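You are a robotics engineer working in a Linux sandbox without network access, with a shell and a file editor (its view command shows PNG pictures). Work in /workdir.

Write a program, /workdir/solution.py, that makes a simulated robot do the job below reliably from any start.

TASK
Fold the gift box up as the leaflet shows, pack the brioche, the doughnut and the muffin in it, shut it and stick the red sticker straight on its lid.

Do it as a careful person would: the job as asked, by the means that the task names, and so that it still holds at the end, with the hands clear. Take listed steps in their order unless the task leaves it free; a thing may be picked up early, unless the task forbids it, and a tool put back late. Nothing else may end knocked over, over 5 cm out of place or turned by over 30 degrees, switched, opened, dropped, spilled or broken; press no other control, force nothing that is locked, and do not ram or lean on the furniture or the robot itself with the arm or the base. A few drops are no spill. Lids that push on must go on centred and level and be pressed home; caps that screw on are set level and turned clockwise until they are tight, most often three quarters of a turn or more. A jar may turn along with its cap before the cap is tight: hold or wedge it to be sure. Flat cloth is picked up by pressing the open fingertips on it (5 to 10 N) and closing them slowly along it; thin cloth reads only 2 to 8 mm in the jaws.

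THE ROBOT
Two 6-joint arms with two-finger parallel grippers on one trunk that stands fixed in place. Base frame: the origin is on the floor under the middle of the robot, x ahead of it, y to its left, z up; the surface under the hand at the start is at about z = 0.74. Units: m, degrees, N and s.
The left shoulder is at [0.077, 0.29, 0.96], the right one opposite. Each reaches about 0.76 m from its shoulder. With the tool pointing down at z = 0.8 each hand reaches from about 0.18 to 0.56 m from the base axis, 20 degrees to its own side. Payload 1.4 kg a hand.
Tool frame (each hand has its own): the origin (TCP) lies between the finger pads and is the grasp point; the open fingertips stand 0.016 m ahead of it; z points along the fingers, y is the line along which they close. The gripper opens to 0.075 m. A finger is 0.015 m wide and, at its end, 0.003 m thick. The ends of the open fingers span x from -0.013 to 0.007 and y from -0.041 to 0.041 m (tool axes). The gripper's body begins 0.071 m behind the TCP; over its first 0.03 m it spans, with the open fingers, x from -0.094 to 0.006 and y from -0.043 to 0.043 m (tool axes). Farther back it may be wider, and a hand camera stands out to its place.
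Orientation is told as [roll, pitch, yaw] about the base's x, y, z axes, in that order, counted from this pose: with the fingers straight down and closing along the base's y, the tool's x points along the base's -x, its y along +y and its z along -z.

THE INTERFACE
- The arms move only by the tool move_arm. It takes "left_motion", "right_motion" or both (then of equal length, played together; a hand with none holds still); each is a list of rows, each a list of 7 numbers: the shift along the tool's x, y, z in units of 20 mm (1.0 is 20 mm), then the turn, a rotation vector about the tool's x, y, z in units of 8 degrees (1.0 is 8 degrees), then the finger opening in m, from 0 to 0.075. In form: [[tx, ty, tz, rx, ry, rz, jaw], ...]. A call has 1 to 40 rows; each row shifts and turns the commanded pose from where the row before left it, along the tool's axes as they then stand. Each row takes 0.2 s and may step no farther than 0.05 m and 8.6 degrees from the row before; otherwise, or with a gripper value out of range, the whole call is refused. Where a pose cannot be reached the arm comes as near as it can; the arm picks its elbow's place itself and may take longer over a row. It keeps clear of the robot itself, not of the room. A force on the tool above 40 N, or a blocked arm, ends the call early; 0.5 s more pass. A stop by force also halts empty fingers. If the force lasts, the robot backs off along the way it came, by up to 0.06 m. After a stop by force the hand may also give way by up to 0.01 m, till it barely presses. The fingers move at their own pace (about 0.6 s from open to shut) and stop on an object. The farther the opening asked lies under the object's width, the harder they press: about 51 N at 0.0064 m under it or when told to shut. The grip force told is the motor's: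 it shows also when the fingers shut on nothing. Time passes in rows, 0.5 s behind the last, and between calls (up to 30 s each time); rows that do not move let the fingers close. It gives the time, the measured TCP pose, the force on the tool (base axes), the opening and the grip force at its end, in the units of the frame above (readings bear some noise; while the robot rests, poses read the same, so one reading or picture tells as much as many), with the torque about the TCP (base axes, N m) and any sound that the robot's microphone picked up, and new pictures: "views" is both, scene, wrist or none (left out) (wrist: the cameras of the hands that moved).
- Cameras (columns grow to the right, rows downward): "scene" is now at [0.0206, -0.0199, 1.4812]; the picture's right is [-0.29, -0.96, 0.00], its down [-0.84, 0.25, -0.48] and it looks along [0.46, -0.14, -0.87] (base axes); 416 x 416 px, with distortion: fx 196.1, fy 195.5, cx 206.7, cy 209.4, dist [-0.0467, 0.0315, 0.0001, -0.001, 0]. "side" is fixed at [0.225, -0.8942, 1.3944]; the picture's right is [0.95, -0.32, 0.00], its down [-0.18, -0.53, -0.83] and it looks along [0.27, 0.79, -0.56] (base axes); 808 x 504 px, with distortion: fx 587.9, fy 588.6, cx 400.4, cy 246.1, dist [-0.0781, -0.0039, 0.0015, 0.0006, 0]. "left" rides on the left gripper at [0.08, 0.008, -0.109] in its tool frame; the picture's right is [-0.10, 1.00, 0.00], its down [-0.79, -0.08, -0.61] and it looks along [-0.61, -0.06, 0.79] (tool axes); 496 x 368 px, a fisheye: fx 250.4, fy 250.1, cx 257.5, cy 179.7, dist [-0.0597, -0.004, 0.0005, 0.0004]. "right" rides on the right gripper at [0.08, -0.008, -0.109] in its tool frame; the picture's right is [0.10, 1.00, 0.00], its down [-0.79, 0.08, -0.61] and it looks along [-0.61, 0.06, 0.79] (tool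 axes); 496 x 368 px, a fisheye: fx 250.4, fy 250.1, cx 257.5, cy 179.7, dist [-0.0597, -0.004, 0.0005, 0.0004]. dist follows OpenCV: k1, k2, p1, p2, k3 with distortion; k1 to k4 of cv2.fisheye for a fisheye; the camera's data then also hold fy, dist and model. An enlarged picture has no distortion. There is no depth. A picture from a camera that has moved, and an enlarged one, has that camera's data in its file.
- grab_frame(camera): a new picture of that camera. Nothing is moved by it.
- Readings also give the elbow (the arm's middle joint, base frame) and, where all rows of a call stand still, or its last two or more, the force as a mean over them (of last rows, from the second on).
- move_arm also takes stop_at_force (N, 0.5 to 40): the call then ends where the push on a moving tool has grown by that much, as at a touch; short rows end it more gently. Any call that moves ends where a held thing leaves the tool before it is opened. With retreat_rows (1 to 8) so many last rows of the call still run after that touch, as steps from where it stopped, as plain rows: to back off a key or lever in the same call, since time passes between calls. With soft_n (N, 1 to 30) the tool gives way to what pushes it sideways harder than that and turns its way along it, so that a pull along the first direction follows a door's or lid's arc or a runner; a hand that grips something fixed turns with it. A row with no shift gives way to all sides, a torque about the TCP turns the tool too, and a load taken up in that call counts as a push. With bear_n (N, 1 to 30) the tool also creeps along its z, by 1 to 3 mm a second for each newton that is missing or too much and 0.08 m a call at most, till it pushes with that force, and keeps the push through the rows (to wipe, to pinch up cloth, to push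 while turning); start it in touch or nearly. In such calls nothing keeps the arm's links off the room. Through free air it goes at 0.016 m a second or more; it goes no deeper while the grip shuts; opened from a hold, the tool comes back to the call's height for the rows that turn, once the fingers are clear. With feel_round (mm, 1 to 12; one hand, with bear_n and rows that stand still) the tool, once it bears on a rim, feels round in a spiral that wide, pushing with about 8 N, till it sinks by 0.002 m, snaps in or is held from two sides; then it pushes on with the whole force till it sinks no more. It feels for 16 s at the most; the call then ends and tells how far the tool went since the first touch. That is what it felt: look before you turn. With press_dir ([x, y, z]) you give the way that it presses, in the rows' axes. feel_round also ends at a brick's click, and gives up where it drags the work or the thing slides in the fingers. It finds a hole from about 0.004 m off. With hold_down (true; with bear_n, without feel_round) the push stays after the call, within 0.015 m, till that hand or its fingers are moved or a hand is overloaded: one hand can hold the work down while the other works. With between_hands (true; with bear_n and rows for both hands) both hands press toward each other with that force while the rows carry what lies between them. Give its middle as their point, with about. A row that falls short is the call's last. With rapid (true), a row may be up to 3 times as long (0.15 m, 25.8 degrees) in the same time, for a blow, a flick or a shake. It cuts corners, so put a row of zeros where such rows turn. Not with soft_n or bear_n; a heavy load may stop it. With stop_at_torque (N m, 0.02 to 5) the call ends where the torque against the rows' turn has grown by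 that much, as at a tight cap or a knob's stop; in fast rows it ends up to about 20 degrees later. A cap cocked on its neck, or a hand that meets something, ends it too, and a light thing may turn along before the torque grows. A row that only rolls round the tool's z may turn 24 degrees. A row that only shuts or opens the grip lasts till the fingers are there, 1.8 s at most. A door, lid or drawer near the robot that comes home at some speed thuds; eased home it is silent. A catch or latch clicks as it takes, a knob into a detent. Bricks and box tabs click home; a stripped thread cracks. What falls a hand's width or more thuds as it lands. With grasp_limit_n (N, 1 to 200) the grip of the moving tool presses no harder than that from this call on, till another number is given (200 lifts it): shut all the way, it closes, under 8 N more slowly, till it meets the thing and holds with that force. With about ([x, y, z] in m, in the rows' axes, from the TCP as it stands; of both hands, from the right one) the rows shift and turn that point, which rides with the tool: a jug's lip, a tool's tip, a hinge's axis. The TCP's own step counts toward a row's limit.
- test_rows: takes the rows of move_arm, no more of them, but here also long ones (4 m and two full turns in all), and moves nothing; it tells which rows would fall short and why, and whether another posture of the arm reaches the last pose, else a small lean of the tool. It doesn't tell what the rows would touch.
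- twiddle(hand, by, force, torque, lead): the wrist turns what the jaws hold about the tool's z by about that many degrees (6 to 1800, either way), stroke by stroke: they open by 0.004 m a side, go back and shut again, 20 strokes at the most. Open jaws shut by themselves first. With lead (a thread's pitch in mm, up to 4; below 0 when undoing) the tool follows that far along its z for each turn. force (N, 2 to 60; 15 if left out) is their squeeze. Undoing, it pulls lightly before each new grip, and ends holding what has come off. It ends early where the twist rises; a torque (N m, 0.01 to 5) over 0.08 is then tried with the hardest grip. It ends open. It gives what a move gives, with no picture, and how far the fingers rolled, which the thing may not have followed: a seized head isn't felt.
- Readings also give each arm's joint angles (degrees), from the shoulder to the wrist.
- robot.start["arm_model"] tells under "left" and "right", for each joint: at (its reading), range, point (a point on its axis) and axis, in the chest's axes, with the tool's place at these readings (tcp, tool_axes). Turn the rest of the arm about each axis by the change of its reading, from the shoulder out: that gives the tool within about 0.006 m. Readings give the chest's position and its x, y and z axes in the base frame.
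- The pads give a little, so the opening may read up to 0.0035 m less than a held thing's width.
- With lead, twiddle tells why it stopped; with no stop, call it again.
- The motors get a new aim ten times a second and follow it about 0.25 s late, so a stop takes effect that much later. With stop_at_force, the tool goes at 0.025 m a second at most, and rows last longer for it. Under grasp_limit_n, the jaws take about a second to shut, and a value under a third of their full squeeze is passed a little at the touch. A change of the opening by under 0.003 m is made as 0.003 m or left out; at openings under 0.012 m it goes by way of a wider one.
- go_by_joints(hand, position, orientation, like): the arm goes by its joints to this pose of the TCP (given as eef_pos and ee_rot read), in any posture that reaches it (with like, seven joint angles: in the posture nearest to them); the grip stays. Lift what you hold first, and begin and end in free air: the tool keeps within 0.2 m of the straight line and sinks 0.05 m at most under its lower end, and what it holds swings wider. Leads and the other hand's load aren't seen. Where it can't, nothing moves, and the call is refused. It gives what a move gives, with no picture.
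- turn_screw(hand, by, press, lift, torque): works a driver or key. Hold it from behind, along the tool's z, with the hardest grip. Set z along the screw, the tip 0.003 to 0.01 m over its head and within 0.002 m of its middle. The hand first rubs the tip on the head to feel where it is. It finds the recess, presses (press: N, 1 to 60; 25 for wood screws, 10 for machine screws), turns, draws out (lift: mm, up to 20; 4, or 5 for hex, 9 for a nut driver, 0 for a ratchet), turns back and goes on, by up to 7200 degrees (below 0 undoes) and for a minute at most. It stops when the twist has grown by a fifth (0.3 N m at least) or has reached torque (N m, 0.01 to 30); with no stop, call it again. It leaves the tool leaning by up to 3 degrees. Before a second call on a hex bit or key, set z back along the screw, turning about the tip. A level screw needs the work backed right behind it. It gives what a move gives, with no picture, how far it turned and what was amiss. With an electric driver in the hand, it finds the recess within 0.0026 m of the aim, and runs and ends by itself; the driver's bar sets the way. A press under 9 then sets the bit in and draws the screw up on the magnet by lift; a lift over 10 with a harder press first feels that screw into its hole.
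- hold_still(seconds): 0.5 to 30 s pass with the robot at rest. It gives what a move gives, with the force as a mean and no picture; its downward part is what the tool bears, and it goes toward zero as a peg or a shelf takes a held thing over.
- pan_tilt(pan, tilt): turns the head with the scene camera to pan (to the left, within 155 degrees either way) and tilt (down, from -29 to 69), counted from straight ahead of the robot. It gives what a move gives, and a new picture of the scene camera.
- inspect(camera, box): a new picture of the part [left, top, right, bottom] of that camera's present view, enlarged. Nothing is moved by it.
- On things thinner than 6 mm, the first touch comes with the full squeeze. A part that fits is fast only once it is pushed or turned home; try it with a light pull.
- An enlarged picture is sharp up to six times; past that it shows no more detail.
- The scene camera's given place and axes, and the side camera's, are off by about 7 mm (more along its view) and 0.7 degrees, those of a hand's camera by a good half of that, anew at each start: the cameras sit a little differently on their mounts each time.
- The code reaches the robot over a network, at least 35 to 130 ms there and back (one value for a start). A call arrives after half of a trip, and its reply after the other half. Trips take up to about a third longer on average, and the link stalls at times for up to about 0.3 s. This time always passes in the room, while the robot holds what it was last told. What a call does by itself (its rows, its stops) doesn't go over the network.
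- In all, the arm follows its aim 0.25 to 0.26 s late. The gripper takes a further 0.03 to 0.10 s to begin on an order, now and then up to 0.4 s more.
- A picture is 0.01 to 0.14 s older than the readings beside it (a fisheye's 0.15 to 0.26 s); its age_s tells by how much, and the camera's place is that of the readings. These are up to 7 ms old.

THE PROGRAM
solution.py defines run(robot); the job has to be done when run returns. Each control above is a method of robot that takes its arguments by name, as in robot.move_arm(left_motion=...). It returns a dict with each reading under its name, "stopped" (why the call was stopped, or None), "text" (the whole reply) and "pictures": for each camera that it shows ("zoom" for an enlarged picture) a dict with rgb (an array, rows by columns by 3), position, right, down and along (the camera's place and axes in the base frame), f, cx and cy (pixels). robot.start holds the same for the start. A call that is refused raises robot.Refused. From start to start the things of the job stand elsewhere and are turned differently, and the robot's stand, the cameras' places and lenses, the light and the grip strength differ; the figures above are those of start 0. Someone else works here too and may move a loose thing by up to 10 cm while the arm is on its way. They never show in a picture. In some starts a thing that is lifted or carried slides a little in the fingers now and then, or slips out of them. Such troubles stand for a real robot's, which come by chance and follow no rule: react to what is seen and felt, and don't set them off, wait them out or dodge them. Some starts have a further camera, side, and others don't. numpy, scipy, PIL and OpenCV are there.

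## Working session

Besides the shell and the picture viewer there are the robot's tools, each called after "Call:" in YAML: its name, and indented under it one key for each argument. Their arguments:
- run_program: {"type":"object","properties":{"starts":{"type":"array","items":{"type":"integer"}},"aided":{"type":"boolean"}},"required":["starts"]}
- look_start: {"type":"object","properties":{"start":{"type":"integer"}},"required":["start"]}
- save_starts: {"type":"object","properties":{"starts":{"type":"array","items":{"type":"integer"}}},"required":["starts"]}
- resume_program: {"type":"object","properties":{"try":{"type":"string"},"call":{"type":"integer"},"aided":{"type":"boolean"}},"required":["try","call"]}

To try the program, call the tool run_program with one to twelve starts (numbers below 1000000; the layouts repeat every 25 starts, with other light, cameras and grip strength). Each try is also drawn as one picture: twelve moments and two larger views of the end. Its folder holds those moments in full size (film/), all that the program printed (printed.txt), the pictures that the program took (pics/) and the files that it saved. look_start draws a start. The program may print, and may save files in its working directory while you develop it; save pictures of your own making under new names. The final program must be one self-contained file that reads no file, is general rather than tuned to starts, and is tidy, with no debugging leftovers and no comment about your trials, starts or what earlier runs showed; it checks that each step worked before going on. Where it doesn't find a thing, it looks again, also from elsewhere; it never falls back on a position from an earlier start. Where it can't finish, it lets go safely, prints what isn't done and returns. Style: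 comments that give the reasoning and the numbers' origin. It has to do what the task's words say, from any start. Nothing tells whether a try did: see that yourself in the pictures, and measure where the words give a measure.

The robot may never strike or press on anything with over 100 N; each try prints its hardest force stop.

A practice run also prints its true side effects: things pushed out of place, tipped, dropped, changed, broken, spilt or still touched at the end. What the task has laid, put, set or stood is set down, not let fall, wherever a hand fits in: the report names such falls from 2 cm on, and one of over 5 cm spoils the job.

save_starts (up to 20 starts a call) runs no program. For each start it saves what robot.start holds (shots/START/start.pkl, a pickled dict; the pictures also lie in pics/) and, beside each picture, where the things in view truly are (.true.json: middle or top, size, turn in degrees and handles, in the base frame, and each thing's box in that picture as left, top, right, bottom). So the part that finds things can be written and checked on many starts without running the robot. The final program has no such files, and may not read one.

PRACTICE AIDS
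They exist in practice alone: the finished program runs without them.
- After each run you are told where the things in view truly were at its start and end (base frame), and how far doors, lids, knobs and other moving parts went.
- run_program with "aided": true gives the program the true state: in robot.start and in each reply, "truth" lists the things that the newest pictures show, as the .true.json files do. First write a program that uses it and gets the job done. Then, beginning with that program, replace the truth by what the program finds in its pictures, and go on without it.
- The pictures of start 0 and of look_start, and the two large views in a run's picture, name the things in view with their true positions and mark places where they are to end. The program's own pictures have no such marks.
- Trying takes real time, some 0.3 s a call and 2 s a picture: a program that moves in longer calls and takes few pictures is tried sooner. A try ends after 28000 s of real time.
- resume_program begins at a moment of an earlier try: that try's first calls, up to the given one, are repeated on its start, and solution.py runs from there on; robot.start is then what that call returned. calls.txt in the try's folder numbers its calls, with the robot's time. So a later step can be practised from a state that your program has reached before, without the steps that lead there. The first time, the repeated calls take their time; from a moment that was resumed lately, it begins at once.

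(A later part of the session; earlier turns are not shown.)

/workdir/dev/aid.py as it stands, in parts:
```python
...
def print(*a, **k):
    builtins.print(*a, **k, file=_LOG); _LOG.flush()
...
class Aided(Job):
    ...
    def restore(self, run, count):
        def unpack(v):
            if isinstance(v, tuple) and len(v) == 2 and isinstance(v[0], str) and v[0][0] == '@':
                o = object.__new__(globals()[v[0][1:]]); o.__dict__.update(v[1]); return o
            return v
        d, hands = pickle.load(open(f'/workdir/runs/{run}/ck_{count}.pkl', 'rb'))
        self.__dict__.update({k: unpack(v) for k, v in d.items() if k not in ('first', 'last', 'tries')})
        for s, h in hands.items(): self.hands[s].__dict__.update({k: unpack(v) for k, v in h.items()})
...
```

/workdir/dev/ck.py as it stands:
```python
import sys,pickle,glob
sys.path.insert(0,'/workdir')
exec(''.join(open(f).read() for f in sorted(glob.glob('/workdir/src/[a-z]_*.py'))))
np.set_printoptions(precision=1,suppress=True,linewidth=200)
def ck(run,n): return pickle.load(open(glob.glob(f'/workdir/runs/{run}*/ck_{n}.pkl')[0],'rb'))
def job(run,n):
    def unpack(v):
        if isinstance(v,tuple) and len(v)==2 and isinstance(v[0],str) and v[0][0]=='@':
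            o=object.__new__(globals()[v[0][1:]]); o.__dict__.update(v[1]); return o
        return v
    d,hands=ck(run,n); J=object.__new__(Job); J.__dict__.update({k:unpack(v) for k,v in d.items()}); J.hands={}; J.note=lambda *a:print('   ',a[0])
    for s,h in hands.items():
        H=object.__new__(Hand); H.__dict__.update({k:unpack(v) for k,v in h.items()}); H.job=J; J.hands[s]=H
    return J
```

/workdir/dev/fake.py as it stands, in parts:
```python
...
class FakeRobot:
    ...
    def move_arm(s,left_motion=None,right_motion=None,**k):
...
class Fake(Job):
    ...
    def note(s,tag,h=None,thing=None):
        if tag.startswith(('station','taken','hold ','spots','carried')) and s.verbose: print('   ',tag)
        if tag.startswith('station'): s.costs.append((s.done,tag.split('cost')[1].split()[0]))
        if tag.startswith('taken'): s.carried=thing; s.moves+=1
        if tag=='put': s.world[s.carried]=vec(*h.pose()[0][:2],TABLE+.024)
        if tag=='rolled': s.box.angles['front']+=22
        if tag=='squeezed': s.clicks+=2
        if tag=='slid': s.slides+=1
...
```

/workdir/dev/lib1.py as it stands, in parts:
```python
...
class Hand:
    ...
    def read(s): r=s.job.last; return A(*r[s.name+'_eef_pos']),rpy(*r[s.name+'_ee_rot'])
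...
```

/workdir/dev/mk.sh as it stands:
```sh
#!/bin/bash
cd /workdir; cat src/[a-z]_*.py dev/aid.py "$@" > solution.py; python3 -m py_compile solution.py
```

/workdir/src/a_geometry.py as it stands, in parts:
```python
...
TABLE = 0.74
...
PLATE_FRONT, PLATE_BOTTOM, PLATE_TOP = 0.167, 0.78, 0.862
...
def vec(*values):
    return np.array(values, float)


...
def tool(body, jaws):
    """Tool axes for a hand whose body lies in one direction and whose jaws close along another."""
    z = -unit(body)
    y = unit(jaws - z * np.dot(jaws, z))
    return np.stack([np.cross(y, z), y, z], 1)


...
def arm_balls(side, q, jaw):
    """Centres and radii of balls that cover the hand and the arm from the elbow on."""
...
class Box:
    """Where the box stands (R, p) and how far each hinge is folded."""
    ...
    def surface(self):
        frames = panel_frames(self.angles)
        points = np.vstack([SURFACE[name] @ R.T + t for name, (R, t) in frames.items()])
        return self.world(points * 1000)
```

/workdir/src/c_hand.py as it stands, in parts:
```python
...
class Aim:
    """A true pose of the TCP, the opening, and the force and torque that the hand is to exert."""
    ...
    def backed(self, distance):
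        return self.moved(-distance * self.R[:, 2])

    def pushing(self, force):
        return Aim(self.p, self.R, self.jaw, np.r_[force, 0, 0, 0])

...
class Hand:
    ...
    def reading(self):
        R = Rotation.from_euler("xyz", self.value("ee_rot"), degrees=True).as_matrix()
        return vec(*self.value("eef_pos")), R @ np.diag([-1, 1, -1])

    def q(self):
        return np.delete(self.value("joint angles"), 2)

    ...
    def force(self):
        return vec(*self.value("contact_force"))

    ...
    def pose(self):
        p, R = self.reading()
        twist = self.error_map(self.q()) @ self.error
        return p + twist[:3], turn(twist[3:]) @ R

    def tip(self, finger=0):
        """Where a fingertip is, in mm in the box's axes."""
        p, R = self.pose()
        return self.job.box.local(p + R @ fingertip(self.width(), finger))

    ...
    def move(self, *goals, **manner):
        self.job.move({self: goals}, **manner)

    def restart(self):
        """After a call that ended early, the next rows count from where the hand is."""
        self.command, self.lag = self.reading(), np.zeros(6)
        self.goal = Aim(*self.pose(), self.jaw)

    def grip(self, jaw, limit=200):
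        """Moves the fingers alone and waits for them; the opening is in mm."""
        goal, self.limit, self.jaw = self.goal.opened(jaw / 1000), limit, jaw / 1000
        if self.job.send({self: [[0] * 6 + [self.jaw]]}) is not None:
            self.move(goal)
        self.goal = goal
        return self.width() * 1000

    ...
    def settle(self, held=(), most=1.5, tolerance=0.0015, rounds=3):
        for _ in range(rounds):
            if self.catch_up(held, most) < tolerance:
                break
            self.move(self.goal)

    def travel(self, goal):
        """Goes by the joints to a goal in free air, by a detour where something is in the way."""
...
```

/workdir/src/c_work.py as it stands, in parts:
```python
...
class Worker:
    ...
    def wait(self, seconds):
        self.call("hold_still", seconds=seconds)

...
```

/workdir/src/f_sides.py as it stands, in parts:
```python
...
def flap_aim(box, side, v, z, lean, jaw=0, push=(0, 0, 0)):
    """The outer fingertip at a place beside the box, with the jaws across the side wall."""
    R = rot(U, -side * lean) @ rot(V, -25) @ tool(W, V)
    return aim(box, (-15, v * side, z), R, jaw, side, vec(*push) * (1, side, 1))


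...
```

```bash
cd /workdir && cat > dev/x1.py <<'E'
def experiment(j, L, R):
    j.box = Box(np.eye(3), vec(0.9, 0, TABLE)); j.fixed = np.zeros((1, 3))
    down = tool(W, V)
    F = lambda tag: print(tag, 'L', L.force(), 'R', R.force(), 'R reading-command', (R.reading()[0] - R.command[0]) * 1000)
    def press():
        R.restart(); R.move(Aim(vec(.33, -.3, .80), down, 0)); R.restart(); R.move(Aim(vec(.33, -.3, .757), down, 0), Aim(vec(.33, -.3, .757), down, 0).pushing(-18 * W)); F('pressing')
    R.travel(Aim(vec(.33, -.3, .85), down, 0)); L.travel(Aim(vec(.33, .1, .85), down, 0))
    press()
    r = j.robot.move_arm(left_motion=[[0, 0, 1, 0, 0, 0, 0]] * 14); j.state = r; print(r['stopped']); j.wait(1); F('after force stop')
    L.restart(); L.move(Aim(vec(.33, .1, .9), down, 0)); press()
    r = j.robot.move_arm(left_motion=[[-2, 0, 0, 0, 0, 0, 0]] * 14); j.state = r; print(r['stopped'], [l[:120] for l in r['text'].split('\n') if 'reach' in l]); j.wait(1); F('after shortfall')
E
dev/mk.sh dev/x1.py; cat > dev/t1.py <<'E'
exec(open('/workdir/dev/ck.py').read())
import re
for n in (407,412): J=job('062_start10',n); print(n,J.hands[-1].force())
for run,ns,side in (('062_start10',range(288,297),1),('062_start21',range(216,227),1),('062_start4',range(366,374),-1)):
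  for n in ns:
    if glob.glob(f'/workdir/runs/{run}/ck_{n}.pkl'):
        J=job(run,n); h=J.hands[side]; c,r=arm_balls(side,h.q(),h.jaw); o=J.hands[-side]; c2,r2=arm_balls(-side,o.q(),o.jaw)
        way=c-np.clip(c,(-1,-.435,PLATE_BOTTOM),(PLATE_FRONT,.435,PLATE_TOP)); g=np.linalg.norm(way,axis=1)-r; d=np.linalg.norm(c[:,None]-c2,axis=-1)-r[:,None]-r2
        tr=cKDTree(J.box.surface()).query(c)[0]-r
        print(run,n,h.holding,'q',h.q(),'plate',(g.min()*1000).round(),g.argmin(),'arm',(d.min()*1000).round(),np.unravel_index(d.argmin(),d.shape),'box',(tr[16:].min()*1000).round(),tr[16:].argmin()+16,len(r))
E
python3 dev/t1.py; sed -n '72p;77p' runs/062_start10/log.txt | cut -c1-150;  sed -n '56p;60p' runs/062_start21/log.txt | cut -c1-150; sed -n '80p;84p' runs/062_start4/log.txt | cut -c1-150
```

```text
407 [-0.2 -0.8 15.4]
412 [-0.4  3.2  0.3]
062_start10 294 True q [ 24.4  27.7 122.5  17.7  65.8 -65.3] plate 150.0 22 arm 87.0 (np.int64(32), np.int64(13)) box 38.0 17 40
062_start21 220 True q [ 42.7  40.5  97.1  23.6  69.7 -51.6] plate 157.0 22 arm 60.0 (np.int64(32), np.int64(13)) box 50.0 17 40
062_start4 371 True q [ 15.5  19.3 130.5  20.5  64.8 -88.2] plate 129.0 24 arm 91.0 (np.int64(32), np.int64(12)) box 53.0 30 40
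#286 472s carried [402.  60.] 0 err[-1 3 -1] w=1.0 F[-1 1 4] box[4 4 1] -1 t0 front=88 back=72 feR=94 beR=88
#294 485s drawn err[23 -3 5] w=0.0 F[5 -4 2] box[-1 -1 1] -2 t0 front=89 back=92 feR=94 beR=88
#211 338s station [434.8 -82. ] -8 cost 0.0 free 0.0  
#220 357s drawn err[8 0 2] w=0.0 F[2 -2 2] box[0 0 1] -0 t0 front=88 back=92 lid=9 feR=89 beR=84
#363 546s carried [ 402. -140.] 7 err[5 0 -4] w=1.6 F[1 0 4] box[9 4 1] 0 t0 front=85 back=73 feL=84 beL=85
#371 559s drawn err[13 3 2] w=0.0 F[4 2 0] box[-4 2 2] 3 t1 front=86 back=92 lid=5 feL=84 beL=85
```

Call:
run_program:
  starts: [9]

```text
start 9: the program ran to its end; ended at 17 s after 11 calls; force stops 1, the hardest at 49 N; side effects: gift sticker is still touched; picture: runs/063_start9/film.png
truly, at the start (base frame, m): gift box middle [0.466, 0.171, 0.741], turned -139.0 degrees; brioche middle [0.345, 0.345, 0.757]; gift box inside top [0.468, 0.168, 0.742], turned -139.0 degrees; doughnut middle [0.436, 0.346, 0.758]; muffin middle [0.524, 0.338, 0.76]; red sticker middle [0.467, -0.347, 0.815], turned -61.0 degrees; gift box front wall middle [0.414, 0.231, 0.741], turned to 0.0 degrees (shut 90.0, open 0.0); gift box right front ear middle [0.311, 0.141, 0.741], turned to -0.0 degrees (shut 90.0, open 0.0); gift box left front ear middle [0.518, 0.319, 0.741], turned to 1.1 degrees (shut 90.0, open 0.0); label feeder middle [0.509, -0.324, 0.777], turned -61.0 degrees; cocoa bun packet middle [0.405, -0.59, 0.819], turned -90.0 degrees; gift box right outer wall middle [0.357, 0.077, 0.741], turned to 0.0 degrees (shut 90.0, open 0.0); gift box left outer wall middle [0.575, 0.265, 0.741], turned to 0.0 degrees (shut 90.0, open 0.0); green label clip middle [0.31, -0.645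, 0.777], turned -90.0 degrees; sugared bun packet middle [0.495, -0.59, 0.819], turned -85.0 degrees; gift box right wall top middle [0.334, 0.057, 0.741], turned to 0.0 degrees (shut 90.0, open 0.0)
truly, at the end (base frame, m): gift box middle [0.466, 0.171, 0.741], turned -139.0 degrees; brioche middle [0.345, 0.345, 0.757]; gift box inside top [0.468, 0.168, 0.742], turned -139.0 degrees; doughnut middle [0.436, 0.346, 0.758]; muffin middle [0.524, 0.338, 0.76]; red sticker middle [0.467, -0.347, 0.814], turned -61.0 degrees; gift box back wall middle [0.518, 0.11, 0.741], turned to -0.0 degrees (shut 90.0, open 0.0); gift box right back ear middle [0.414, 0.022, 0.741], turned to 0.0 degrees (shut 90.0, open 0.0); label feeder middle [0.509, -0.324, 0.777], turned -61.0 degrees; gift box lid middle [0.569, 0.05, 0.741], turned to 0.0 degrees (shut 90.0, open 0.0); gift box right outer wall middle [0.356, 0.077, 0.741], turned to -0.0 degrees (shut 90.0, open 0.0); gift box right lid wing middle [0.473, -0.035, 0.741], turned to 0.0 degrees (shut 90.0, open 0.0); gift box front wall middle [0.414, 0.231, 0.741], turned to 0.0 degrees (shut 90.0, open 0.0); gift box right wall top middle [0.333, 0.057, 0.741], turned to 0.8 degrees (shut 90.0, open 0.0); gift box right front ear middle [0.311, 0.141, 0.741], turned to 0.0 degrees (shut 90.0, open 0.0); gift box left back ear middle [0.62, 0.2, 0.741], turned to 0.0 degrees (shut 90.0, open 0.0)
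truly, parts that move: gift box front wall turns from 90 (shut) to 0 (open) degrees: 0 at the start, 0 to 0 on the way, 0 at the end; gift box right front ear turns from 90 (shut) to 0 (open) degrees: -0 at the start, -0 to -0 on the way, 0 at the end; gift box left front ear turns from 90 (shut) to 0 (open) degrees: 1.1 at the start, 1.1 to 1.1 on the way, 1.1 at the end; gift box right outer wall turns from 90 (shut) to 0 (open) degrees: 0 at the start, 0 to 0 on the way, -0 at the end; gift box left outer wall turns from 90 (shut) to 0 (open) degrees: 0 at the start, 0 to 0 on the way, 0 at the end; gift box right wall top turns from 90 (shut) to 0 (open) degrees: 0 at the start, 0 to 0.8 on the way, 0.8 at the end; gift box right lid wing turns from 90 (shut) to 0 (open) degrees: 0 at the start, 0 to 0 on the way, 0 at the end; gift box left wall top turns from 90 (shut) to 0 (open) degrees: -0 at the start, -0 to -0 on the way, -0 at the end
```

```bash
cd /workdir && cut -c1-260 runs/063_start9/log.txt
```

```text
pressing L [ 0.  -0.1  0.1] R [-0.1  0.8 17.9] R reading-command [ 3.5  0.4 15.9]
stopped in row 10 (left hand): the force on the tool passed its limit at 49 N (the readings are from after the stop); the commanded pose is now the measured one
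after force stop L [0.5 0.4 1.1] R [0.1 0.1 0.9] R reading-command [ 3.6  0.1 18.2]
pressing L [ 0.6  0.1 -0.3] R [-0.1  0.2 16.4] R reading-command [ 7.7  0.9 16.5]
None ['left hand out of reach, approached as far as the arm can: row 4 (row 4: joint 4 at its end (1 is at the shoulder); short']
after shortfall L [ 0.7 -0.8  0.5] R [ 1.1 -0.3 12. ] R reading-command [ 7.5  0.8 16.6]
== END #9 17s real 17s 
```

```bash
cd /workdir && for s in 4 18 21; do echo "-- $s"; sed -n '/STEP 3/,/STEP 4/p' runs/062_start$s/log.txt | grep -E ' (over|low|squeezed|pushed) |click' | awk -v s=$s 'BEGIN{n=0} /over/{n++} (n==1 || s==21)' | sed -E 's/ (fe|be)[LR]=[0-9]+//g; s/outer[LR]=[0-9]+//g; s/^#([0-9]+) [0-9]+s/\1/; s/.*heard: /   /' | cut -c1-120 | head -${h:-16}; done
```

```text
-- 4
392 over err[1 -4 0] w=38.8 F[-1 -2 1] box[8 -11 1] -3 t0 front=87 back=83 innerL=35  topL=89
393 low err[2 3 5] w=26.4 F[1 -1 1] box[8 -11 1] -3 t0 front=87 back=84 innerL=78  topL=90
394 squeezed err[2 2 4] w=6.0 F[0 -2 3] box[8 -11 1] -3 t0 front=87 back=83 innerL=108  topL=73
398 pushed err[-3 -5 -10] w=6.0 F[1 -4 6] box[7 -11 1] -3 t0 front=87 back=83 innerL=107  topL=74
399 pushed err[-5 -5 -8] w=6.0 F[1 -2 12] box[7 -11 1] -3 t0 front=87 back=83 innerL=107  topL=74
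400 pushed err[-6 -5 -4] w=6.0 F[0 -3 16] box[7 -11 1] -3 t0 front=87 back=83 innerL=107  topL=74
401 pushed err[-6 -5 -3] w=6.0 F[1 -3 18] box[7 -11 1] -3 t0 front=87 back=83 innerL=106  topL=74
402 pushed err[-9 -4 -3] w=6.0 F[1 -2 23] box[7 -11 1] -3 t0 front=87 back=83 innerL=106  topL=75
405 low err[-1 9 2] w=26.0 F[0 -1 0] box[7 -11 1] -3 t0 front=87 back=83 innerL=103  topL=76
406 squeezed err[-1 3 2] w=6.0 F[0 -1 2] box[7 -10 1] -2 t0 front=87 back=83 innerL=103  topL=78
410 pushed err[-6 -4 -11] w=6.0 F[1 -2 5] box[6 -9 1] -2 t0 front=87 back=83 innerL=104  topL=77
411 pushed err[-7 -4 -9] w=6.0 F[3 -2 13] box[6 -9 1] -2 t0 front=87 back=83 innerL=104  topL=77
412 pushed err[-9 -4 -5] w=6.0 F[-1 -2 15] box[6 -9 1] -2 t0 front=87 back=83 innerL=103  topL=77
413 pushed err[-9 -4 -4] w=6.0 F[-1 -2 19] box[6 -9 1] -2 t0 front=87 back=83 innerL=102  topL=78
414 pushed err[-12 -3 -4] w=6.0 F[0 -2 23] box[6 -9 1] -2 t0 front=87 back=83 innerL=100  topL=80
Trying to build the side walls: the left side does not click home.
-- 18
324 over err[2 3 -1] w=38.8 F[0 1 1] box[9 4 1] 1 t0 front=86 back=82 innerR=45  topR=78
325 low err[0 -3 0] w=26.4 F[0 1 1] box[9 4 1] 1 t0 front=86 back=82 innerR=87  topR=78
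326 squeezed err[-1 -5 -1] w=5.8 F[-2 0 2] box[9 4 1] 1 t0 front=86 back=82 innerR=108  topR=72
330 pushed err[-6 2 -4] w=6.0 F[-1 3 8] box[8 4 1] 1 t0 front=86 back=82 innerR=108  topR=72
331 pushed err[-7 1 -1] w=6.0 F[-2 2 16] box[8 4 1] 1 t0 front=86 back=82 innerR=107  topR=73
332 pushed err[-7 2 2] w=6.2 F[-4 0 23] box[8 4 1] 1 t0 front=86 back=83 innerR=99  topR=81
333 pushed err[-8 1 -2] w=6.2 F[-1 2 19] box[8 4 1] 1 t0 front=86 back=83 innerR=93  topR=87
   click, click']
334 pushed err[-10 0 -5] w=6.2 F[0 1 19] box[8 4 1] 1 t0 front=86 back=83 innerR=92  topR=88
-- 21
236 over err[3 4 0] w=39.2 F[0 1 1] box[6 8 1] 2 t0 front=88 back=82 innerR=45  topR=80
237 low err[-2 -5 1] w=25.9 F[1 1 1] box[6 8 1] 2 t0 front=88 back=82 innerR=94  topR=76
238 squeezed err[-2 -3 0] w=5.9 F[0 1 2] box[6 7 1] 2 t0 front=88 back=82 innerR=108  topR=73
242 pushed err[-8 3 -5] w=5.9 F[0 2 4] box[5 6 1] 1 t0 front=88 back=82 innerR=108  topR=72
243 pushed err[-10 3 -2] w=5.9 F[1 4 13] box[5 6 1] 1 t0 front=88 back=82 innerR=108  topR=72
244 pushed err[-10 3 1] w=5.9 F[-1 4 17] box[5 6 1] 1 t0 front=88 back=82 innerR=106  topR=74
245 pushed err[-12 2 1] w=5.9 F[-2 3 22] box[5 6 1] 1 t0 front=88 back=82 innerR=100  topR=80
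246 pushed err[-13 2 -2] w=6.7 F[-2 3 23] box[5 6 1] 1 t0 front=88 back=83 innerR=94  topR=86
249 low err[-5 -11 -3] w=26.3 F[0 0 0] box[5 6 1] 1 t0 front=88 back=83 innerR=97  topR=82
250 squeezed err[-4 -4 -2] w=5.9 F[0 0 1] box[4 6 1] 1 t0 front=88 back=83 innerR=100  topR=81
254 pushed err[-8 3 -5] w=5.9 F[2 4 6] box[4 5 1] 1 t0 front=88 back=83 innerR=104  topR=77
255 pushed err[-9 2 -3] w=5.9 F[-1 4 13] box[4 5 1] 1 t0 front=88 back=83 innerR=103  topR=77
256 pushed err[-10 2 0] w=5.9 F[0 4 16] box[4 5 1] 1 t0 front=88 back=83 innerR=101  topR=79
257 pushed err[-12 1 0] w=6.3 F[-2 4 19] box[4 5 1] 1 t0 front=88 back=83 innerR=94  topR=86
   click, click']
258 pushed err[-13 1 -2] w=6.7 F[-2 3 21] box[4 5 1] 1 t0 front=88 back=85 innerR=92  topR=88
```

```bash
cd /workdir && for s in 18 21 10 14; do echo "-- $s"; sed -n '/STEP 3/,/STEP 4/p' runs/062_start$s/log.txt | grep -E ' (over|pushed) |click' | awk -v s=$s 'BEGIN{n=0} /over/{n++} (n>1 || s<15)' | sed -E 's/ (fe|be)[LR]=[0-9]+//g; s/outer[LR]=[0-9]+//g; s/^#([0-9]+) [0-9]+s/\1/; s/.*heard: /   /; s/ t0 front=[0-9]+//; s/innerR=9[23]  topR=8[67]$//' | cut -c1-110 | grep -v over ; done
```

```text
-- 18
406 pushed err[10 4 -3] w=6.0 F[1 0 5] box[4 1 2] -0 t1 front=88 back=88 innerL=106  topL=74 
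407 pushed err[9 4 -1] w=6.0 F[0 -1 12] box[4 1 1] -0 back=88 innerL=106  topL=74 
408 pushed err[8 3 2] w=6.0 F[-3 0 17] box[4 1 1] -0 back=88 innerL=105  topL=75 
   click, click']
409 pushed err[7 4 2] w=6.2 F[-4 -1 19] box[4 1 1] -0 back=88 innerL=92  topL=88 
-- 21
326 pushed err[-1 -3 -5] w=5.9 F[2 -1 6] box[-2 -5 2] -1 t1 front=88 back=88 innerL=108  topL=72 
327 pushed err[-3 -4 -3] w=5.9 F[1 -1 15] box[-2 -5 1] -1 back=88 innerL=108  topL=73 
328 pushed err[-4 -4 -1] w=5.9 F[-2 -1 14] box[-2 -5 1] -1 back=88 innerL=104  topL=77 
   click, click']
329 pushed err[-4 -4 -1] w=6.3 F[0 0 20] box[-2 -5 1] -1 back=88 innerL=92  topL=88 
-- 10
317 pushed err[-6 3 -10] w=6.1 F[1 3 5] box[2 6 1] 1 back=83 innerR=100  topR=81
318 pushed err[-7 3 -8] w=6.1 F[1 3 11] box[2 6 1] 1 back=83 innerR=99  topR=81
319 pushed err[-7 2 -5] w=6.1 F[0 3 14] box[2 6 1] 1 back=83 innerR=96  topR=84
320 pushed err[-9 2 -4] w=6.1 F[0 2 16] box[2 6 1] 1 back=83 innerR=93  topR=88
   click, click']
321 pushed err[-10 1 -5] w=6.5 F[0 3 21] box[2 6 1] 1 back=85 innerR=92  topR=88
412 pushed err[-9 -4 -6] w=6.5 F[-1 -3 4] box[-9 -8 1] -0 back=88 innerL=105  topL=75 
413 pushed err[-10 -4 -3] w=6.5 F[-2 -3 13] box[-9 -8 1] -0 back=88 innerL=105  topL=75 
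414 pushed err[-11 -3 0] w=6.5 F[-2 -2 15] box[-9 -8 1] -0 back=88 innerL=98  topL=83 
   click, click']
415 pushed err[-11 -3 0] w=6.5 F[-2 -2 20] box[-9 -8 1] -0 back=88 innerL=92  topL=88 
-- 14
230 pushed err[-7 5 -8] w=6.0 F[1 5 4] box[-1 8 2] 1 t2 front=89 back=83 innerR=106  topR=74
231 pushed err[-8 5 -5] w=6.0 F[2 4 10] box[-1 8 2] 1 t1 front=89 back=83 innerR=106  topR=74
232 pushed err[-8 5 -3] w=6.0 F[0 5 14] box[-1 8 1] 1 back=83 innerR=104  topR=76
233 pushed err[-10 4 -3] w=6.0 F[-1 3 19] box[-1 8 1] 1 back=83 innerR=103  topR=77
   click, click']
234 pushed err[-11 4 -3] w=6.3 F[-1 5 22] box[-1 8 1] 1 back=83 innerR=92  topR=88
```

```bash
cd /workdir && cat > dev/x1.py <<'E'
def experiment(j, L, R):
    j.restore('062_start4', 394)
    hand = L
    at = lambda *args, **more: flap_aim(j.box, hand.side, *args, **more)
    hand.grip(12); j.note('12', hand)
    hand.move(at(118, 32, 0, 14), at(118, 40, 15, 18), at(119, 38, 35, 26), at(119, 34, 55, 32), step=0.008)
    j.note('turned', hand); j.side(0.13)
    for force in (0, 8, 14, 20, 26, 32):
        hand.move(at(117, 25, 55, 30, (0, 0, -force)), step=0.01)
        j.note(f'pushed {force}', hand)
        if j.clicks > 1: break
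    j.side(0.13)
    hand.move(hand.goal.backed(0)); hand.move(at(125, 40, 55, 45)); j.note('rest', hand)
E
dev/mk.sh dev/x1.py
```

```text
(no output)
```

Call:
resume_program:
  try: "062_start4"
  call: 394
  aided: true

```text
start 4: the program ran to its end; ended at 613 s after 8 calls; force stops 0; side effects: gift box front is still touched; gift box left inner is still touched; picture: runs/064_start4/film.png
truly, at the start (base frame, m): gift box middle [0.366, -0.069, 0.741], turned -77.0 degrees; brioche middle [0.295, 0.195, 0.757]; gift box inside top [0.37, -0.068, 0.742], turned -77.0 degrees; doughnut middle [0.386, 0.196, 0.758]; muffin middle [0.475, 0.192, 0.758]; red sticker middle [0.267, -0.427, 0.815], turned -104.0 degrees; label feeder middle [0.314, -0.438, 0.777], turned -104.0 degrees; gift box left inner wall middle [0.321, 0.13, 0.741], turned to 0.0 degrees (shut 90.0, open 0.0); gift box left wall top middle [0.328, 0.101, 0.741], turned to 0.0 degrees (shut 90.0, open 0.0); gift box left outer wall middle [0.335, 0.072, 0.741], turned to 0.0 degrees (shut 90.0, open 0.0); gift box left front ear middle [0.26, 0.047, 0.741], turned to -0.0 degrees (shut 90.0, open 0.0); gift box left back ear middle [0.413, 0.081, 0.741], turned to 0.0 degrees (shut 90.0, open 0.0); gift box left lid wing middle [0.494, 0.092, 0.741], turned to 0.0 degrees (shut 90.0, open 0.0); gift box right inner wall middle [0.411, -0.268, 0.741], turned to 0.0 degrees (shut 90.0, open 0.0); gift box right front ear middle [0.32, -0.219, 0.741], turned to -0.0 degrees (shut 90.0, open 0.0); cocoa bun packet middle [0.355, -0.74, 0.819], turned -90.0 degrees
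truly, at the end (base frame, m): gift box middle [0.408, -0.12, 0.741], turned -121.0 degrees; brioche middle [0.295, 0.195, 0.757]; gift box inside top [0.412, -0.122, 0.742], turned -121.0 degrees; doughnut middle [0.386, 0.196, 0.758]; muffin middle [0.475, 0.192, 0.758]; red sticker middle [0.267, -0.427, 0.815], turned -104.0 degrees; gift box left front ear middle [0.44, -0.007, 0.768], turned to 89.0 degrees (shut 90.0, open 0.0); gift box left wall top middle [0.469, -0.019, 0.798], turned to 65.5 degrees (shut 90.0, open 0.0); gift box left outer wall middle [0.469, -0.019, 0.769], turned to 85.5 degrees (shut 90.0, open 0.0); gift box left inner wall middle [0.455, -0.041, 0.785], turned to 58.7 degrees (shut 90.0, open 0.0); gift box front wall middle [0.362, -0.093, 0.769], turned to 87.5 degrees (shut 90.0, open 0.0); gift box left back ear middle [0.495, -0.039, 0.77], turned to 88.7 degrees (shut 90.0, open 0.0); gift box right front ear middle [0.293, -0.21, 0.767], turned to -0.1 degrees (shut 90.0, open 0.0); gift box right outer wall middle [0.335, -0.244, 0.741], turned to 0.8 degrees (shut 90.0, open 0.0); gift box left lid wing middle [0.529, -0.043, 0.849], turned to 1.2 degrees (shut 90.0, open 0.0); gift box back wall middle [0.456, -0.148, 0.769], turned to 83.0 degrees (shut 90.0, open 0.0)
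truly, parts that move: gift box left inner wall turns from 90 (shut) to 0 (open) degrees: 0 at the start, -0.2 to 107.5 on the way, 58.7 at the end; gift box left wall top turns from 90 (shut) to 0 (open) degrees: 0 at the start, -0.3 to 89.5 on the way, 65.5 at the end; gift box left outer wall turns from 90 (shut) to 0 (open) degrees: 0 at the start, -1.6 to 90.6 on the way, 85.5 at the end; gift box left front ear turns from 90 (shut) to 0 (open) degrees: -0 at the start, -2.2 to 156.9 on the way, 89 at the end; gift box left back ear turns from 90 (shut) to 0 (open) degrees: 0 at the start, -1.6 to 156.5 on the way, 88.7 at the end; gift box left lid wing turns from 90 (shut) to 0 (open) degrees: 0 at the start, 0 to 2.3 on the way, 1.2 at the end; gift box right inner wall turns from 90 (shut) to 0 (open) degrees: 0 at the start, 0 to 0.1 on the way, 0 at the end; gift box right front ear turns from 90 (shut) to 0 (open) degrees: -0 at the start, -0.1 to -0 on the way, -0.1 at the end
```

```bash
cd /workdir && cat > dev/sh.sh <<'E'
#!/bin/bash
sed -E 's/ (fe|be)[LR]=[0-9]+//g; s/^#([0-9]+) [0-9]+s/\1/; s/.*heard: /   /; s/ t0//' | cut -c1-${1:-140}
E
chmod +x dev/sh.sh; dev/sh.sh < runs/064_start4/log.txt; python3 - <<'E'
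import cv2,glob,numpy as np
f=sorted(glob.glob('/workdir/runs/064_start4/pics/*zoom*.png'))[-2:]
if f: cv2.imwrite('/workdir/dev/m.png',np.hstack([cv2.resize(cv2.imread(x),(600,380)) for x in f]))
print(f)
E
```

```text
395 12 err[2 3 4] w=12.0 F[1 -2 0] box[8 -11 1] -3 front=87 back=83 innerL=103 outerL=90 topL=74
396 turned err[-6 1 -3] w=31.8 F[-1 -2 1] box[7 -11 1] -3 front=87 back=82 innerL=68 outerL=85 topL=57
398 pushed 0 err[-4 1 6] w=29.0 F[-1 -1 3] box[7 -11 1] -3 front=87 back=82 innerL=68 outerL=85 topL=57
399 pushed 8 err[-4 1 3] w=29.6 F[-1 -2 9] box[7 -11 1] -3 front=87 back=83 innerL=69 outerL=85 topL=58
400 pushed 14 err[-5 1 1] w=30.0 F[0 -3 15] box[7 -11 1] -3 front=87 back=83 innerL=66 outerL=86 topL=61
401 pushed 20 err[-6 1 -1] w=30.4 F[-1 -2 22] box[7 -11 1] -3 front=87 back=83 innerL=61 outerL=86 topL=67
#402   !! ['stopped in row 4 (left hand): the arm was blocked; the commanded pose is now the measured one']
CRASH send:997 < move:971 < move:773 < experiment:2232 <run_path>.Trouble: an arm stopped: stopped in row 4 (left hand): the arm was blocked
== END #402 612s real 40s front=88 back=83 innerL=58 outerL=86 topL=66
['/workdir/runs/064_start4/pics/443_zoom.png']
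```

```bash
cd /workdir && cat > dev/x1.py <<'E'
def experiment(j, L, R):
    j.restore('062_start4', 402)
    hand = L
    at = lambda *args, **more: flap_aim(j.box, hand.side, *args, **more)
    hand.move(hand.goal.backed(0))
    print(hand.tip()); v = abs(hand.tip()[1])
    hand.grip(14); j.note('14', hand)
    hand.move(at(v + 7, 66, 0, 14), step=0.01)
    hand.move(at(v, 63, 0, 2)); hand.grip(0); hand.move(at(v - 1.5, 62, 0, 0)); hand.settle(tolerance=0.0008)
    j.note('above', hand); print(hand.tip()); j.side(0.13)
    for force in (3, 10, 16, 22, 28, 33):
        hand.move(at(v - 1.5, 56, 0, 0, (0, 0, -force)), step=0.01)
        j.note(f'pushed {force}', hand)
        if j.clicks > 1: break
    j.side(0.13)
    hand.move(hand.goal.backed(0)); hand.move(hand.goal.backed(0.02)); j.note('rest', hand)
E
dev/mk.sh dev/x1.py
```

```text
(no output)
```

Call:
resume_program:
  try: "062_start4"
  call: 402
  aided: true

```text
start 4: the program ran to its end; ended at 631 s after 19 calls; force stops 0; side effects: gift box front is still touched; gift box left side is still touched; gift box left inner is still touched; picture: runs/065_start4/film.png
truly, at the start (base frame, m): gift box middle [0.366, -0.069, 0.741], turned -77.0 degrees; brioche middle [0.295, 0.195, 0.757]; gift box inside top [0.37, -0.068, 0.742], turned -77.0 degrees; doughnut middle [0.386, 0.196, 0.758]; muffin middle [0.475, 0.192, 0.758]; red sticker middle [0.267, -0.427, 0.815], turned -104.0 degrees; label feeder middle [0.314, -0.438, 0.777], turned -104.0 degrees; gift box left inner wall middle [0.321, 0.13, 0.741], turned to 0.0 degrees (shut 90.0, open 0.0); gift box left wall top middle [0.328, 0.101, 0.741], turned to 0.0 degrees (shut 90.0, open 0.0); gift box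 left outer wall middle [0.335, 0.072, 0.741], turned to 0.0 degrees (shut 90.0, open 0.0); gift box left front ear middle [0.26, 0.047, 0.741], turned to -0.0 degrees (shut 90.0, open 0.0); gift box left back ear middle [0.413, 0.081, 0.741], turned to 0.0 degrees (shut 90.0, open 0.0); gift box left lid wing middle [0.494, 0.092, 0.741], turned to 0.0 degrees (shut 90.0, open 0.0); gift box right inner wall middle [0.411, -0.268, 0.741], turned to 0.0 degrees (shut 90.0, open 0.0); gift box right front ear middle [0.32, -0.219, 0.741], turned to -0.0 degrees (shut 90.0, open 0.0); cocoa bun packet middle [0.355, -0.74, 0.819], turned -90.0 degrees
truly, at the end (base frame, m): gift box middle [0.407, -0.116, 0.743], turned -119.0 degrees; brioche middle [0.295, 0.195, 0.757]; gift box inside top [0.41, -0.118, 0.744], turned -119.0 degrees; doughnut middle [0.386, 0.196, 0.758]; muffin middle [0.475, 0.192, 0.758]; red sticker middle [0.267, -0.427, 0.815], turned -104.0 degrees; gift box left front ear middle [0.435, -0.003, 0.771], turned to 89.5 degrees (shut 90.0, open 0.0); gift box left wall top middle [0.462, -0.018, 0.801], turned to 68.0 degrees (shut 90.0, open 0.0); gift box left inner wall middle [0.461, -0.019, 0.774], turned to 112.1 degrees (shut 90.0, open 0.0); gift box left outer wall middle [0.463, -0.016, 0.772], turned to 89.9 degrees (shut 90.0, open 0.0); gift box front wall middle [0.36, -0.091, 0.77], turned to 87.6 degrees (shut 90.0, open 0.0); gift box right front ear middle [0.294, -0.21, 0.767], turned to -0.1 degrees (shut 90.0, open 0.0); gift box left back ear middle [0.491, -0.034, 0.773], turned to 89.5 degrees (shut 90.0, open 0.0); gift box right outer wall middle [0.337, -0.242, 0.741], turned to 0.8 degrees (shut 90.0, open 0.0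); gift box left lid wing middle [0.525, -0.037, 0.852], turned to 1.2 degrees (shut 90.0, open 0.0); gift box back wall middle [0.455, -0.144, 0.77], turned to 82.4 degrees (shut 90.0, open 0.0)
truly, parts that move: gift box left inner wall turns from 90 (shut) to 0 (open) degrees: 0 at the start, 0 to 112.1 on the way, 112.1 at the end; gift box left wall top turns from 90 (shut) to 0 (open) degrees: 0 at the start, 0 to 74.9 on the way, 68 at the end; gift box left outer wall turns from 90 (shut) to 0 (open) degrees: 0 at the start, 0 to 90.3 on the way, 89.9 at the end; gift box left front ear turns from 90 (shut) to 0 (open) degrees: -0 at the start, -0 to 89.8 on the way, 89.5 at the end; gift box left back ear turns from 90 (shut) to 0 (open) degrees: 0 at the start, 0 to 89.8 on the way, 89.5 at the end; gift box left lid wing turns from 90 (shut) to 0 (open) degrees: 0 at the start, 0 to 1.2 on the way, 1.2 at the end; gift box right inner wall turns from 90 (shut) to 0 (open) degrees: 0 at the start, 0 to 0 on the way, 0 at the end; gift box right front ear turns from 90 (shut) to 0 (open) degrees: -0 at the start, -0.1 to -0 on the way, -0.1 at the end
```

```bash
cd /workdir && dev/sh.sh < runs/065_start4/log.txt
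```

```text
[-16.8 108.4  20.9]
404 14 err[-2 -1 2] w=14.2 F[0 -3 2] box[7 -11 1] -3 front=87 back=83 innerL=106 outerL=90 topL=74
411 above err[-10 2 -9] w=5.6 F[-1 0 -5] box[7 -10 1] -2 front=88 back=82 innerL=110 outerL=90 topL=70
[-26.  108.6  52.5]
413 pushed 3 err[-11 2 -4] w=5.6 F[0 0 0] box[6 -9 1] -2 front=88 back=82 innerL=111 outerL=90 topL=70
414 pushed 10 err[-12 1 -5] w=5.6 F[0 0 4] box[6 -9 1] -2 front=88 back=82 innerL=111 outerL=90 topL=69
415 pushed 16 err[-13 1 -6] w=5.6 F[1 0 11] box[6 -9 1] -2 front=88 back=82 innerL=111 outerL=90 topL=69
416 pushed 22 err[-14 1 -8] w=5.6 F[1 0 17] box[6 -9 1] -2 front=87 back=82 innerL=111 outerL=90 topL=69
417 pushed 28 err[-18 2 -11] w=5.6 F[1 0 23] box[6 -9 1] -2 front=87 back=82 innerL=111 outerL=90 topL=69
418 pushed 33 err[-20 2 -14] w=5.6 F[1 -1 25] box[6 -9 1] -2 front=87 back=82 innerL=111 outerL=90 topL=69
421 rest err[-6 2 -17] w=5.6 F[1 -1 -9] box[4 -8 3] -1 t1 front=88 back=82 innerL=112 outerL=90 topL=68
== END #421 631s real 67s front=88 back=82 innerL=112 outerL=90 topL=68
```

```bash
cd /workdir && python3 - <<'E'
s=open('/workdir/dev/x1.py').read()
s=s.replace("hand.move(at(v + 7, 66, 0, 14), step=0.01)\n    hand.move(at(v, 63, 0, 2)); hand.grip(0); hand.move(at(v - 1.5, 62, 0, 0))","hand.move(at(v + 7, 80, 0, 14), step=0.015); j.note('up', hand); print(hand.q())\n    hand.grip(0); hand.move(at(v - 1.5, 66, 0, 0))")
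s=s.replace("at(v - 1.5, 56, 0, 0, (0, 0, -force))","at(v - 1.5, 58, 0, 0, (0, 0, -force))")
open('/workdir/dev/x1.py','w').write(s)
E
dev/mk.sh dev/x1.py
```

```text
(no output)
```

Call:
resume_program:
  try: "062_start4"
  call: 402
  aided: true

```text
start 4: the program ran to its end; ended at 627 s after 15 calls; force stops 0; side effects: gift box front is still touched; gift box left inner is still touched; picture: runs/066_start4/film.png
truly, at the start (base frame, m): gift box middle [0.366, -0.069, 0.741], turned -77.0 degrees; brioche middle [0.295, 0.195, 0.757]; gift box inside top [0.37, -0.068, 0.742], turned -77.0 degrees; doughnut middle [0.386, 0.196, 0.758]; muffin middle [0.475, 0.192, 0.758]; red sticker middle [0.267, -0.427, 0.815], turned -104.0 degrees; label feeder middle [0.314, -0.438, 0.777], turned -104.0 degrees; gift box left inner wall middle [0.321, 0.13, 0.741], turned to 0.0 degrees (shut 90.0, open 0.0); gift box left wall top middle [0.328, 0.101, 0.741], turned to 0.0 degrees (shut 90.0, open 0.0); gift box left outer wall middle [0.335, 0.072, 0.741], turned to 0.0 degrees (shut 90.0, open 0.0); gift box left front ear middle [0.26, 0.047, 0.741], turned to -0.0 degrees (shut 90.0, open 0.0); gift box left back ear middle [0.413, 0.081, 0.741], turned to 0.0 degrees (shut 90.0, open 0.0); gift box left lid wing middle [0.494, 0.092, 0.741], turned to 0.0 degrees (shut 90.0, open 0.0); gift box right inner wall middle [0.411, -0.268, 0.741], turned to 0.0 degrees (shut 90.0, open 0.0); gift box right front ear middle [0.32, -0.219, 0.741], turned to -0.0 degrees (shut 90.0, open 0.0); cocoa bun packet middle [0.355, -0.74, 0.819], turned -90.0 degrees
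truly, at the end (base frame, m): gift box middle [0.408, -0.119, 0.741], turned -121.0 degrees; brioche middle [0.295, 0.195, 0.757]; gift box inside top [0.412, -0.121, 0.742], turned -121.0 degrees; doughnut middle [0.386, 0.196, 0.758]; muffin middle [0.475, 0.192, 0.758]; red sticker middle [0.267, -0.427, 0.815], turned -104.0 degrees; gift box left inner wall middle [0.467, -0.02, 0.796], turned to 72.2 degrees (shut 90.0, open 0.0); gift box left front ear middle [0.439, -0.007, 0.768], turned to 92.4 degrees (shut 90.0, open 0.0); gift box left wall top middle [0.481, 0.004, 0.792], turned to 43.6 degrees (shut 90.0, open 0.0); gift box left outer wall middle [0.474, -0.007, 0.765], turned to 60.0 degrees (shut 90.0, open 0.0); gift box front wall middle [0.362, -0.092, 0.769], turned to 87.3 degrees (shut 90.0, open 0.0); gift box right front ear middle [0.293, -0.209, 0.767], turned to -0.1 degrees (shut 90.0, open 0.0); gift box left back ear middle [0.491, -0.045, 0.769], turned to 108.4 degrees (shut 90.0, open 0.0); gift box left lid wing middle [0.526, -0.04, 0.849], turned to 1.2 degrees (shut 90.0, open 0.0); gift box right outer wall middle [0.335, -0.243, 0.741], turned to 0.8 degrees (shut 90.0, open 0.0); gift box back wall middle [0.455, -0.147, 0.769], turned to 84.4 degrees (shut 90.0, open 0.0)
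truly, parts that move: gift box left inner wall turns from 90 (shut) to 0 (open) degrees: 0 at the start, 0 to 106.3 on the way, 72.2 at the end; gift box left wall top turns from 90 (shut) to 0 (open) degrees: 0 at the start, 0 to 74.9 on the way, 43.6 at the end; gift box left outer wall turns from 90 (shut) to 0 (open) degrees: 0 at the start, 0 to 89.7 on the way, 60 at the end; gift box left front ear turns from 90 (shut) to 0 (open) degrees: -0 at the start, -0 to 92.4 on the way, 92.4 at the end; gift box left back ear turns from 90 (shut) to 0 (open) degrees: 0 at the start, 0 to 108.4 on the way, 108.4 at the end; gift box left lid wing turns from 90 (shut) to 0 (open) degrees: 0 at the start, 0 to 1.2 on the way, 1.2 at the end; gift box right inner wall turns from 90 (shut) to 0 (open) degrees: 0 at the start, 0 to 0 on the way, 0 at the end; gift box right front ear turns from 90 (shut) to 0 (open) degrees: -0 at the start, -0.1 to -0 on the way, -0.1 at the end
```

```bash
cd /workdir && dev/sh.sh < runs/066_start4/log.txt
```

```text
[-16.8 108.4  20.9]
404 14 err[-2 -1 2] w=14.2 F[0 -3 2] box[7 -11 1] -3 front=87 back=83 innerL=106 outerL=90 topL=74
405 up err[-6 7 -9] w=14.0 F[-1 0 0] box[7 -10 1] -2 front=87 back=82 innerL=62 outerL=51 topL=48
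[39.3 39.8 87.5 28.3 95.3  6.3]
410 above err[0 -1 0] w=0.0 F[1 -1 0] box[7 -10 1] -2 front=87 back=82 innerL=63 outerL=51 topL=51
[-15.  106.3  65.8]
412 pushed 3 err[-1 -1 4] w=0.0 F[-3 1 5] box[7 -10 1] -2 front=87 back=82 innerL=64 outerL=51 topL=52
413 pushed 10 err[-2 -2 3] w=0.0 F[1 -1 11] box[7 -10 1] -2 front=87 back=82 innerL=64 outerL=52 topL=52
414 pushed 16 err[-3 -3 1] w=0.0 F[0 0 16] box[7 -10 1] -2 front=87 back=82 innerL=64 outerL=53 topL=52
415 pushed 22 err[-7 -6 -2] w=0.0 F[1 -1 20] box[7 -10 1] -2 front=87 back=84 innerL=65 outerL=58 topL=50
416 pushed 28 err[-9 -6 -8] w=0.0 F[1 -1 25] box[7 -10 1] -2 front=87 back=84 innerL=70 outerL=60 topL=46
#417   !! ['stopped in row 3 (left hand): the arm was blocked; the commanded pose is now the measured one']
CRASH send:997 < move:971 < move:773 < experiment:2235 <run_path>.Trouble: an arm stopped: stopped in row 3 (left hand): the arm was blocked
== END #417 627s real 48s front=87 back=84 innerL=72 outerL=60 topL=44
```

```bash
cd /workdir && cat > dev/x1.py <<'E'
def experiment(j, L, R):
    j.restore('062_start4', 394)
    hand = L
    at = lambda *args, **more: flap_aim(j.box, hand.side, *args, **more)
    v = abs(hand.tip()[1]); z = hand.tip()[2]; print(v, z)
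    for lean in (0, -5, -10, -15, -20):
        hand.move(at(v - 2, z, lean, 0, (0, 0, -8)), step=0.01)
        j.note(f'lean {lean} {np.degrees(np.arcsin((j.box.R.T @ hand.pose()[1])[2, 1])):.1f}', hand)
        if j.clicks > 1: break
    j.side(0.13)
    hand.move(at(v, z, 0, 0)); j.note('back', hand); hand.grip(26); j.note('rest', hand)
E
dev/mk.sh dev/x1.py
```

```text
(no output)
```

Call:
resume_program:
  try: "062_start4"
  call: 394
  aided: true

```text
start 4: the program ran to its end; ended at 609 s after 7 calls; force stops 0; side effects: gift box front is still touched; gift box left inner is still touched; picture: runs/067_start4/film.png
truly, at the start (base frame, m): gift box middle [0.366, -0.069, 0.741], turned -77.0 degrees; brioche middle [0.295, 0.195, 0.757]; gift box inside top [0.37, -0.068, 0.742], turned -77.0 degrees; doughnut middle [0.386, 0.196, 0.758]; muffin middle [0.475, 0.192, 0.758]; red sticker middle [0.267, -0.427, 0.815], turned -104.0 degrees; label feeder middle [0.314, -0.438, 0.777], turned -104.0 degrees; gift box left inner wall middle [0.321, 0.13, 0.741], turned to 0.0 degrees (shut 90.0, open 0.0); gift box left wall top middle [0.328, 0.101, 0.741], turned to 0.0 degrees (shut 90.0, open 0.0); gift box left outer wall middle [0.335, 0.072, 0.741], turned to 0.0 degrees (shut 90.0, open 0.0); gift box left front ear middle [0.26, 0.047, 0.741], turned to -0.0 degrees (shut 90.0, open 0.0); gift box left back ear middle [0.413, 0.081, 0.741], turned to 0.0 degrees (shut 90.0, open 0.0); gift box left lid wing middle [0.494, 0.092, 0.741], turned to 0.0 degrees (shut 90.0, open 0.0); gift box right inner wall middle [0.411, -0.268, 0.741], turned to 0.0 degrees (shut 90.0, open 0.0); gift box right front ear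 middle [0.32, -0.219, 0.741], turned to -0.0 degrees (shut 90.0, open 0.0); cocoa bun packet middle [0.355, -0.74, 0.819], turned -90.0 degrees
truly, at the end (base frame, m): gift box middle [0.409, -0.121, 0.741], turned -121.0 degrees; brioche middle [0.295, 0.195, 0.757]; gift box inside top [0.412, -0.123, 0.742], turned -121.0 degrees; doughnut middle [0.386, 0.196, 0.758]; muffin middle [0.475, 0.192, 0.758]; red sticker middle [0.267, -0.427, 0.815], turned -104.0 degrees; gift box left front ear middle [0.441, -0.008, 0.768], turned to 89.4 degrees (shut 90.0, open 0.0); gift box left outer wall middle [0.468, -0.022, 0.77], turned to 89.5 degrees (shut 90.0, open 0.0); gift box left inner wall middle [0.466, -0.025, 0.77], turned to 93.2 degrees (shut 90.0, open 0.0); gift box left wall top middle [0.467, -0.023, 0.798], turned to 87.3 degrees (shut 90.0, open 0.0); gift box left back ear middle [0.494, -0.04, 0.769], turned to 89.4 degrees (shut 90.0, open 0.0); gift box front wall middle [0.363, -0.093, 0.769], turned to 87.6 degrees (shut 90.0, open 0.0); gift box right front ear middle [0.293, -0.21, 0.767], turned to -0.1 degrees (shut 90.0, open 0.0); gift box right outer wall middle [0.334, -0.244, 0.742], turned to 0.8 degrees (shut 90.0, open 0.0); gift box left lid wing middle [0.523, -0.04, 0.85], turned to 1.2 degrees (shut 90.0, open 0.0); gift box back wall middle [0.454, -0.149, 0.77], turned to 86.8 degrees (shut 90.0, open 0.0)
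truly, parts that move: gift box left inner wall turns from 90 (shut) to 0 (open) degrees: 0 at the start, 0 to 107.5 on the way, 93.2 at the end; gift box left wall top turns from 90 (shut) to 0 (open) degrees: 0 at the start, 0 to 88 on the way, 87.3 at the end; gift box left outer wall turns from 90 (shut) to 0 (open) degrees: 0 at the start, 0 to 90.5 on the way, 89.5 at the end; gift box left front ear turns from 90 (shut) to 0 (open) degrees: -0 at the start, -0 to 90 on the way, 89.4 at the end; gift box left back ear turns from 90 (shut) to 0 (open) degrees: 0 at the start, 0 to 90.1 on the way, 89.4 at the end; gift box left lid wing turns from 90 (shut) to 0 (open) degrees: 0 at the start, 0 to 1.2 on the way, 1.2 at the end; gift box right inner wall turns from 90 (shut) to 0 (open) degrees: 0 at the start, 0 to 0 on the way, 0 at the end; gift box right front ear turns from 90 (shut) to 0 (open) degrees: -0 at the start, -0.1 to -0 on the way, -0.1 at the end
```

```bash
cd /workdir && dev/sh.sh < runs/067_start4/log.txt
```

```text
107.40384761775883 19.220956749400937
395 lean 0 0.7 err[1 2 -1] w=6.0 F[1 -2 9] box[8 -11 1] -3 front=87 back=83 innerL=107 outerL=90 topL=73
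396 lean -5 3.4 err[0 0 -1] w=6.2 F[0 0 8] box[8 -11 1] -3 front=87 back=83 innerL=104 outerL=90 topL=76
397 lean -10 6.2 err[0 1 -1] w=8.0 F[-1 4 10] box[8 -11 1] -3 front=87 back=83 innerL=99 outerL=90 topL=81
   click, click']
398 lean -15 10.1 err[0 2 -1] w=10.8 F[-2 4 8] box[8 -11 1] -3 front=87 back=83 innerL=92 outerL=90 topL=88
400 back err[2 0 -1] w=6.0 F[0 -2 2] box[8 -11 1] -3 front=88 back=85 innerL=93 outerL=90 topL=87
401 rest err[2 9 -2] w=26.0 F[2 -1 -1] box[8 -11 1] -3 front=88 back=87 innerL=93 outerL=90 topL=87
== END #401 609s real 22s front=88 back=87 innerL=93 outerL=90 topL=87
```

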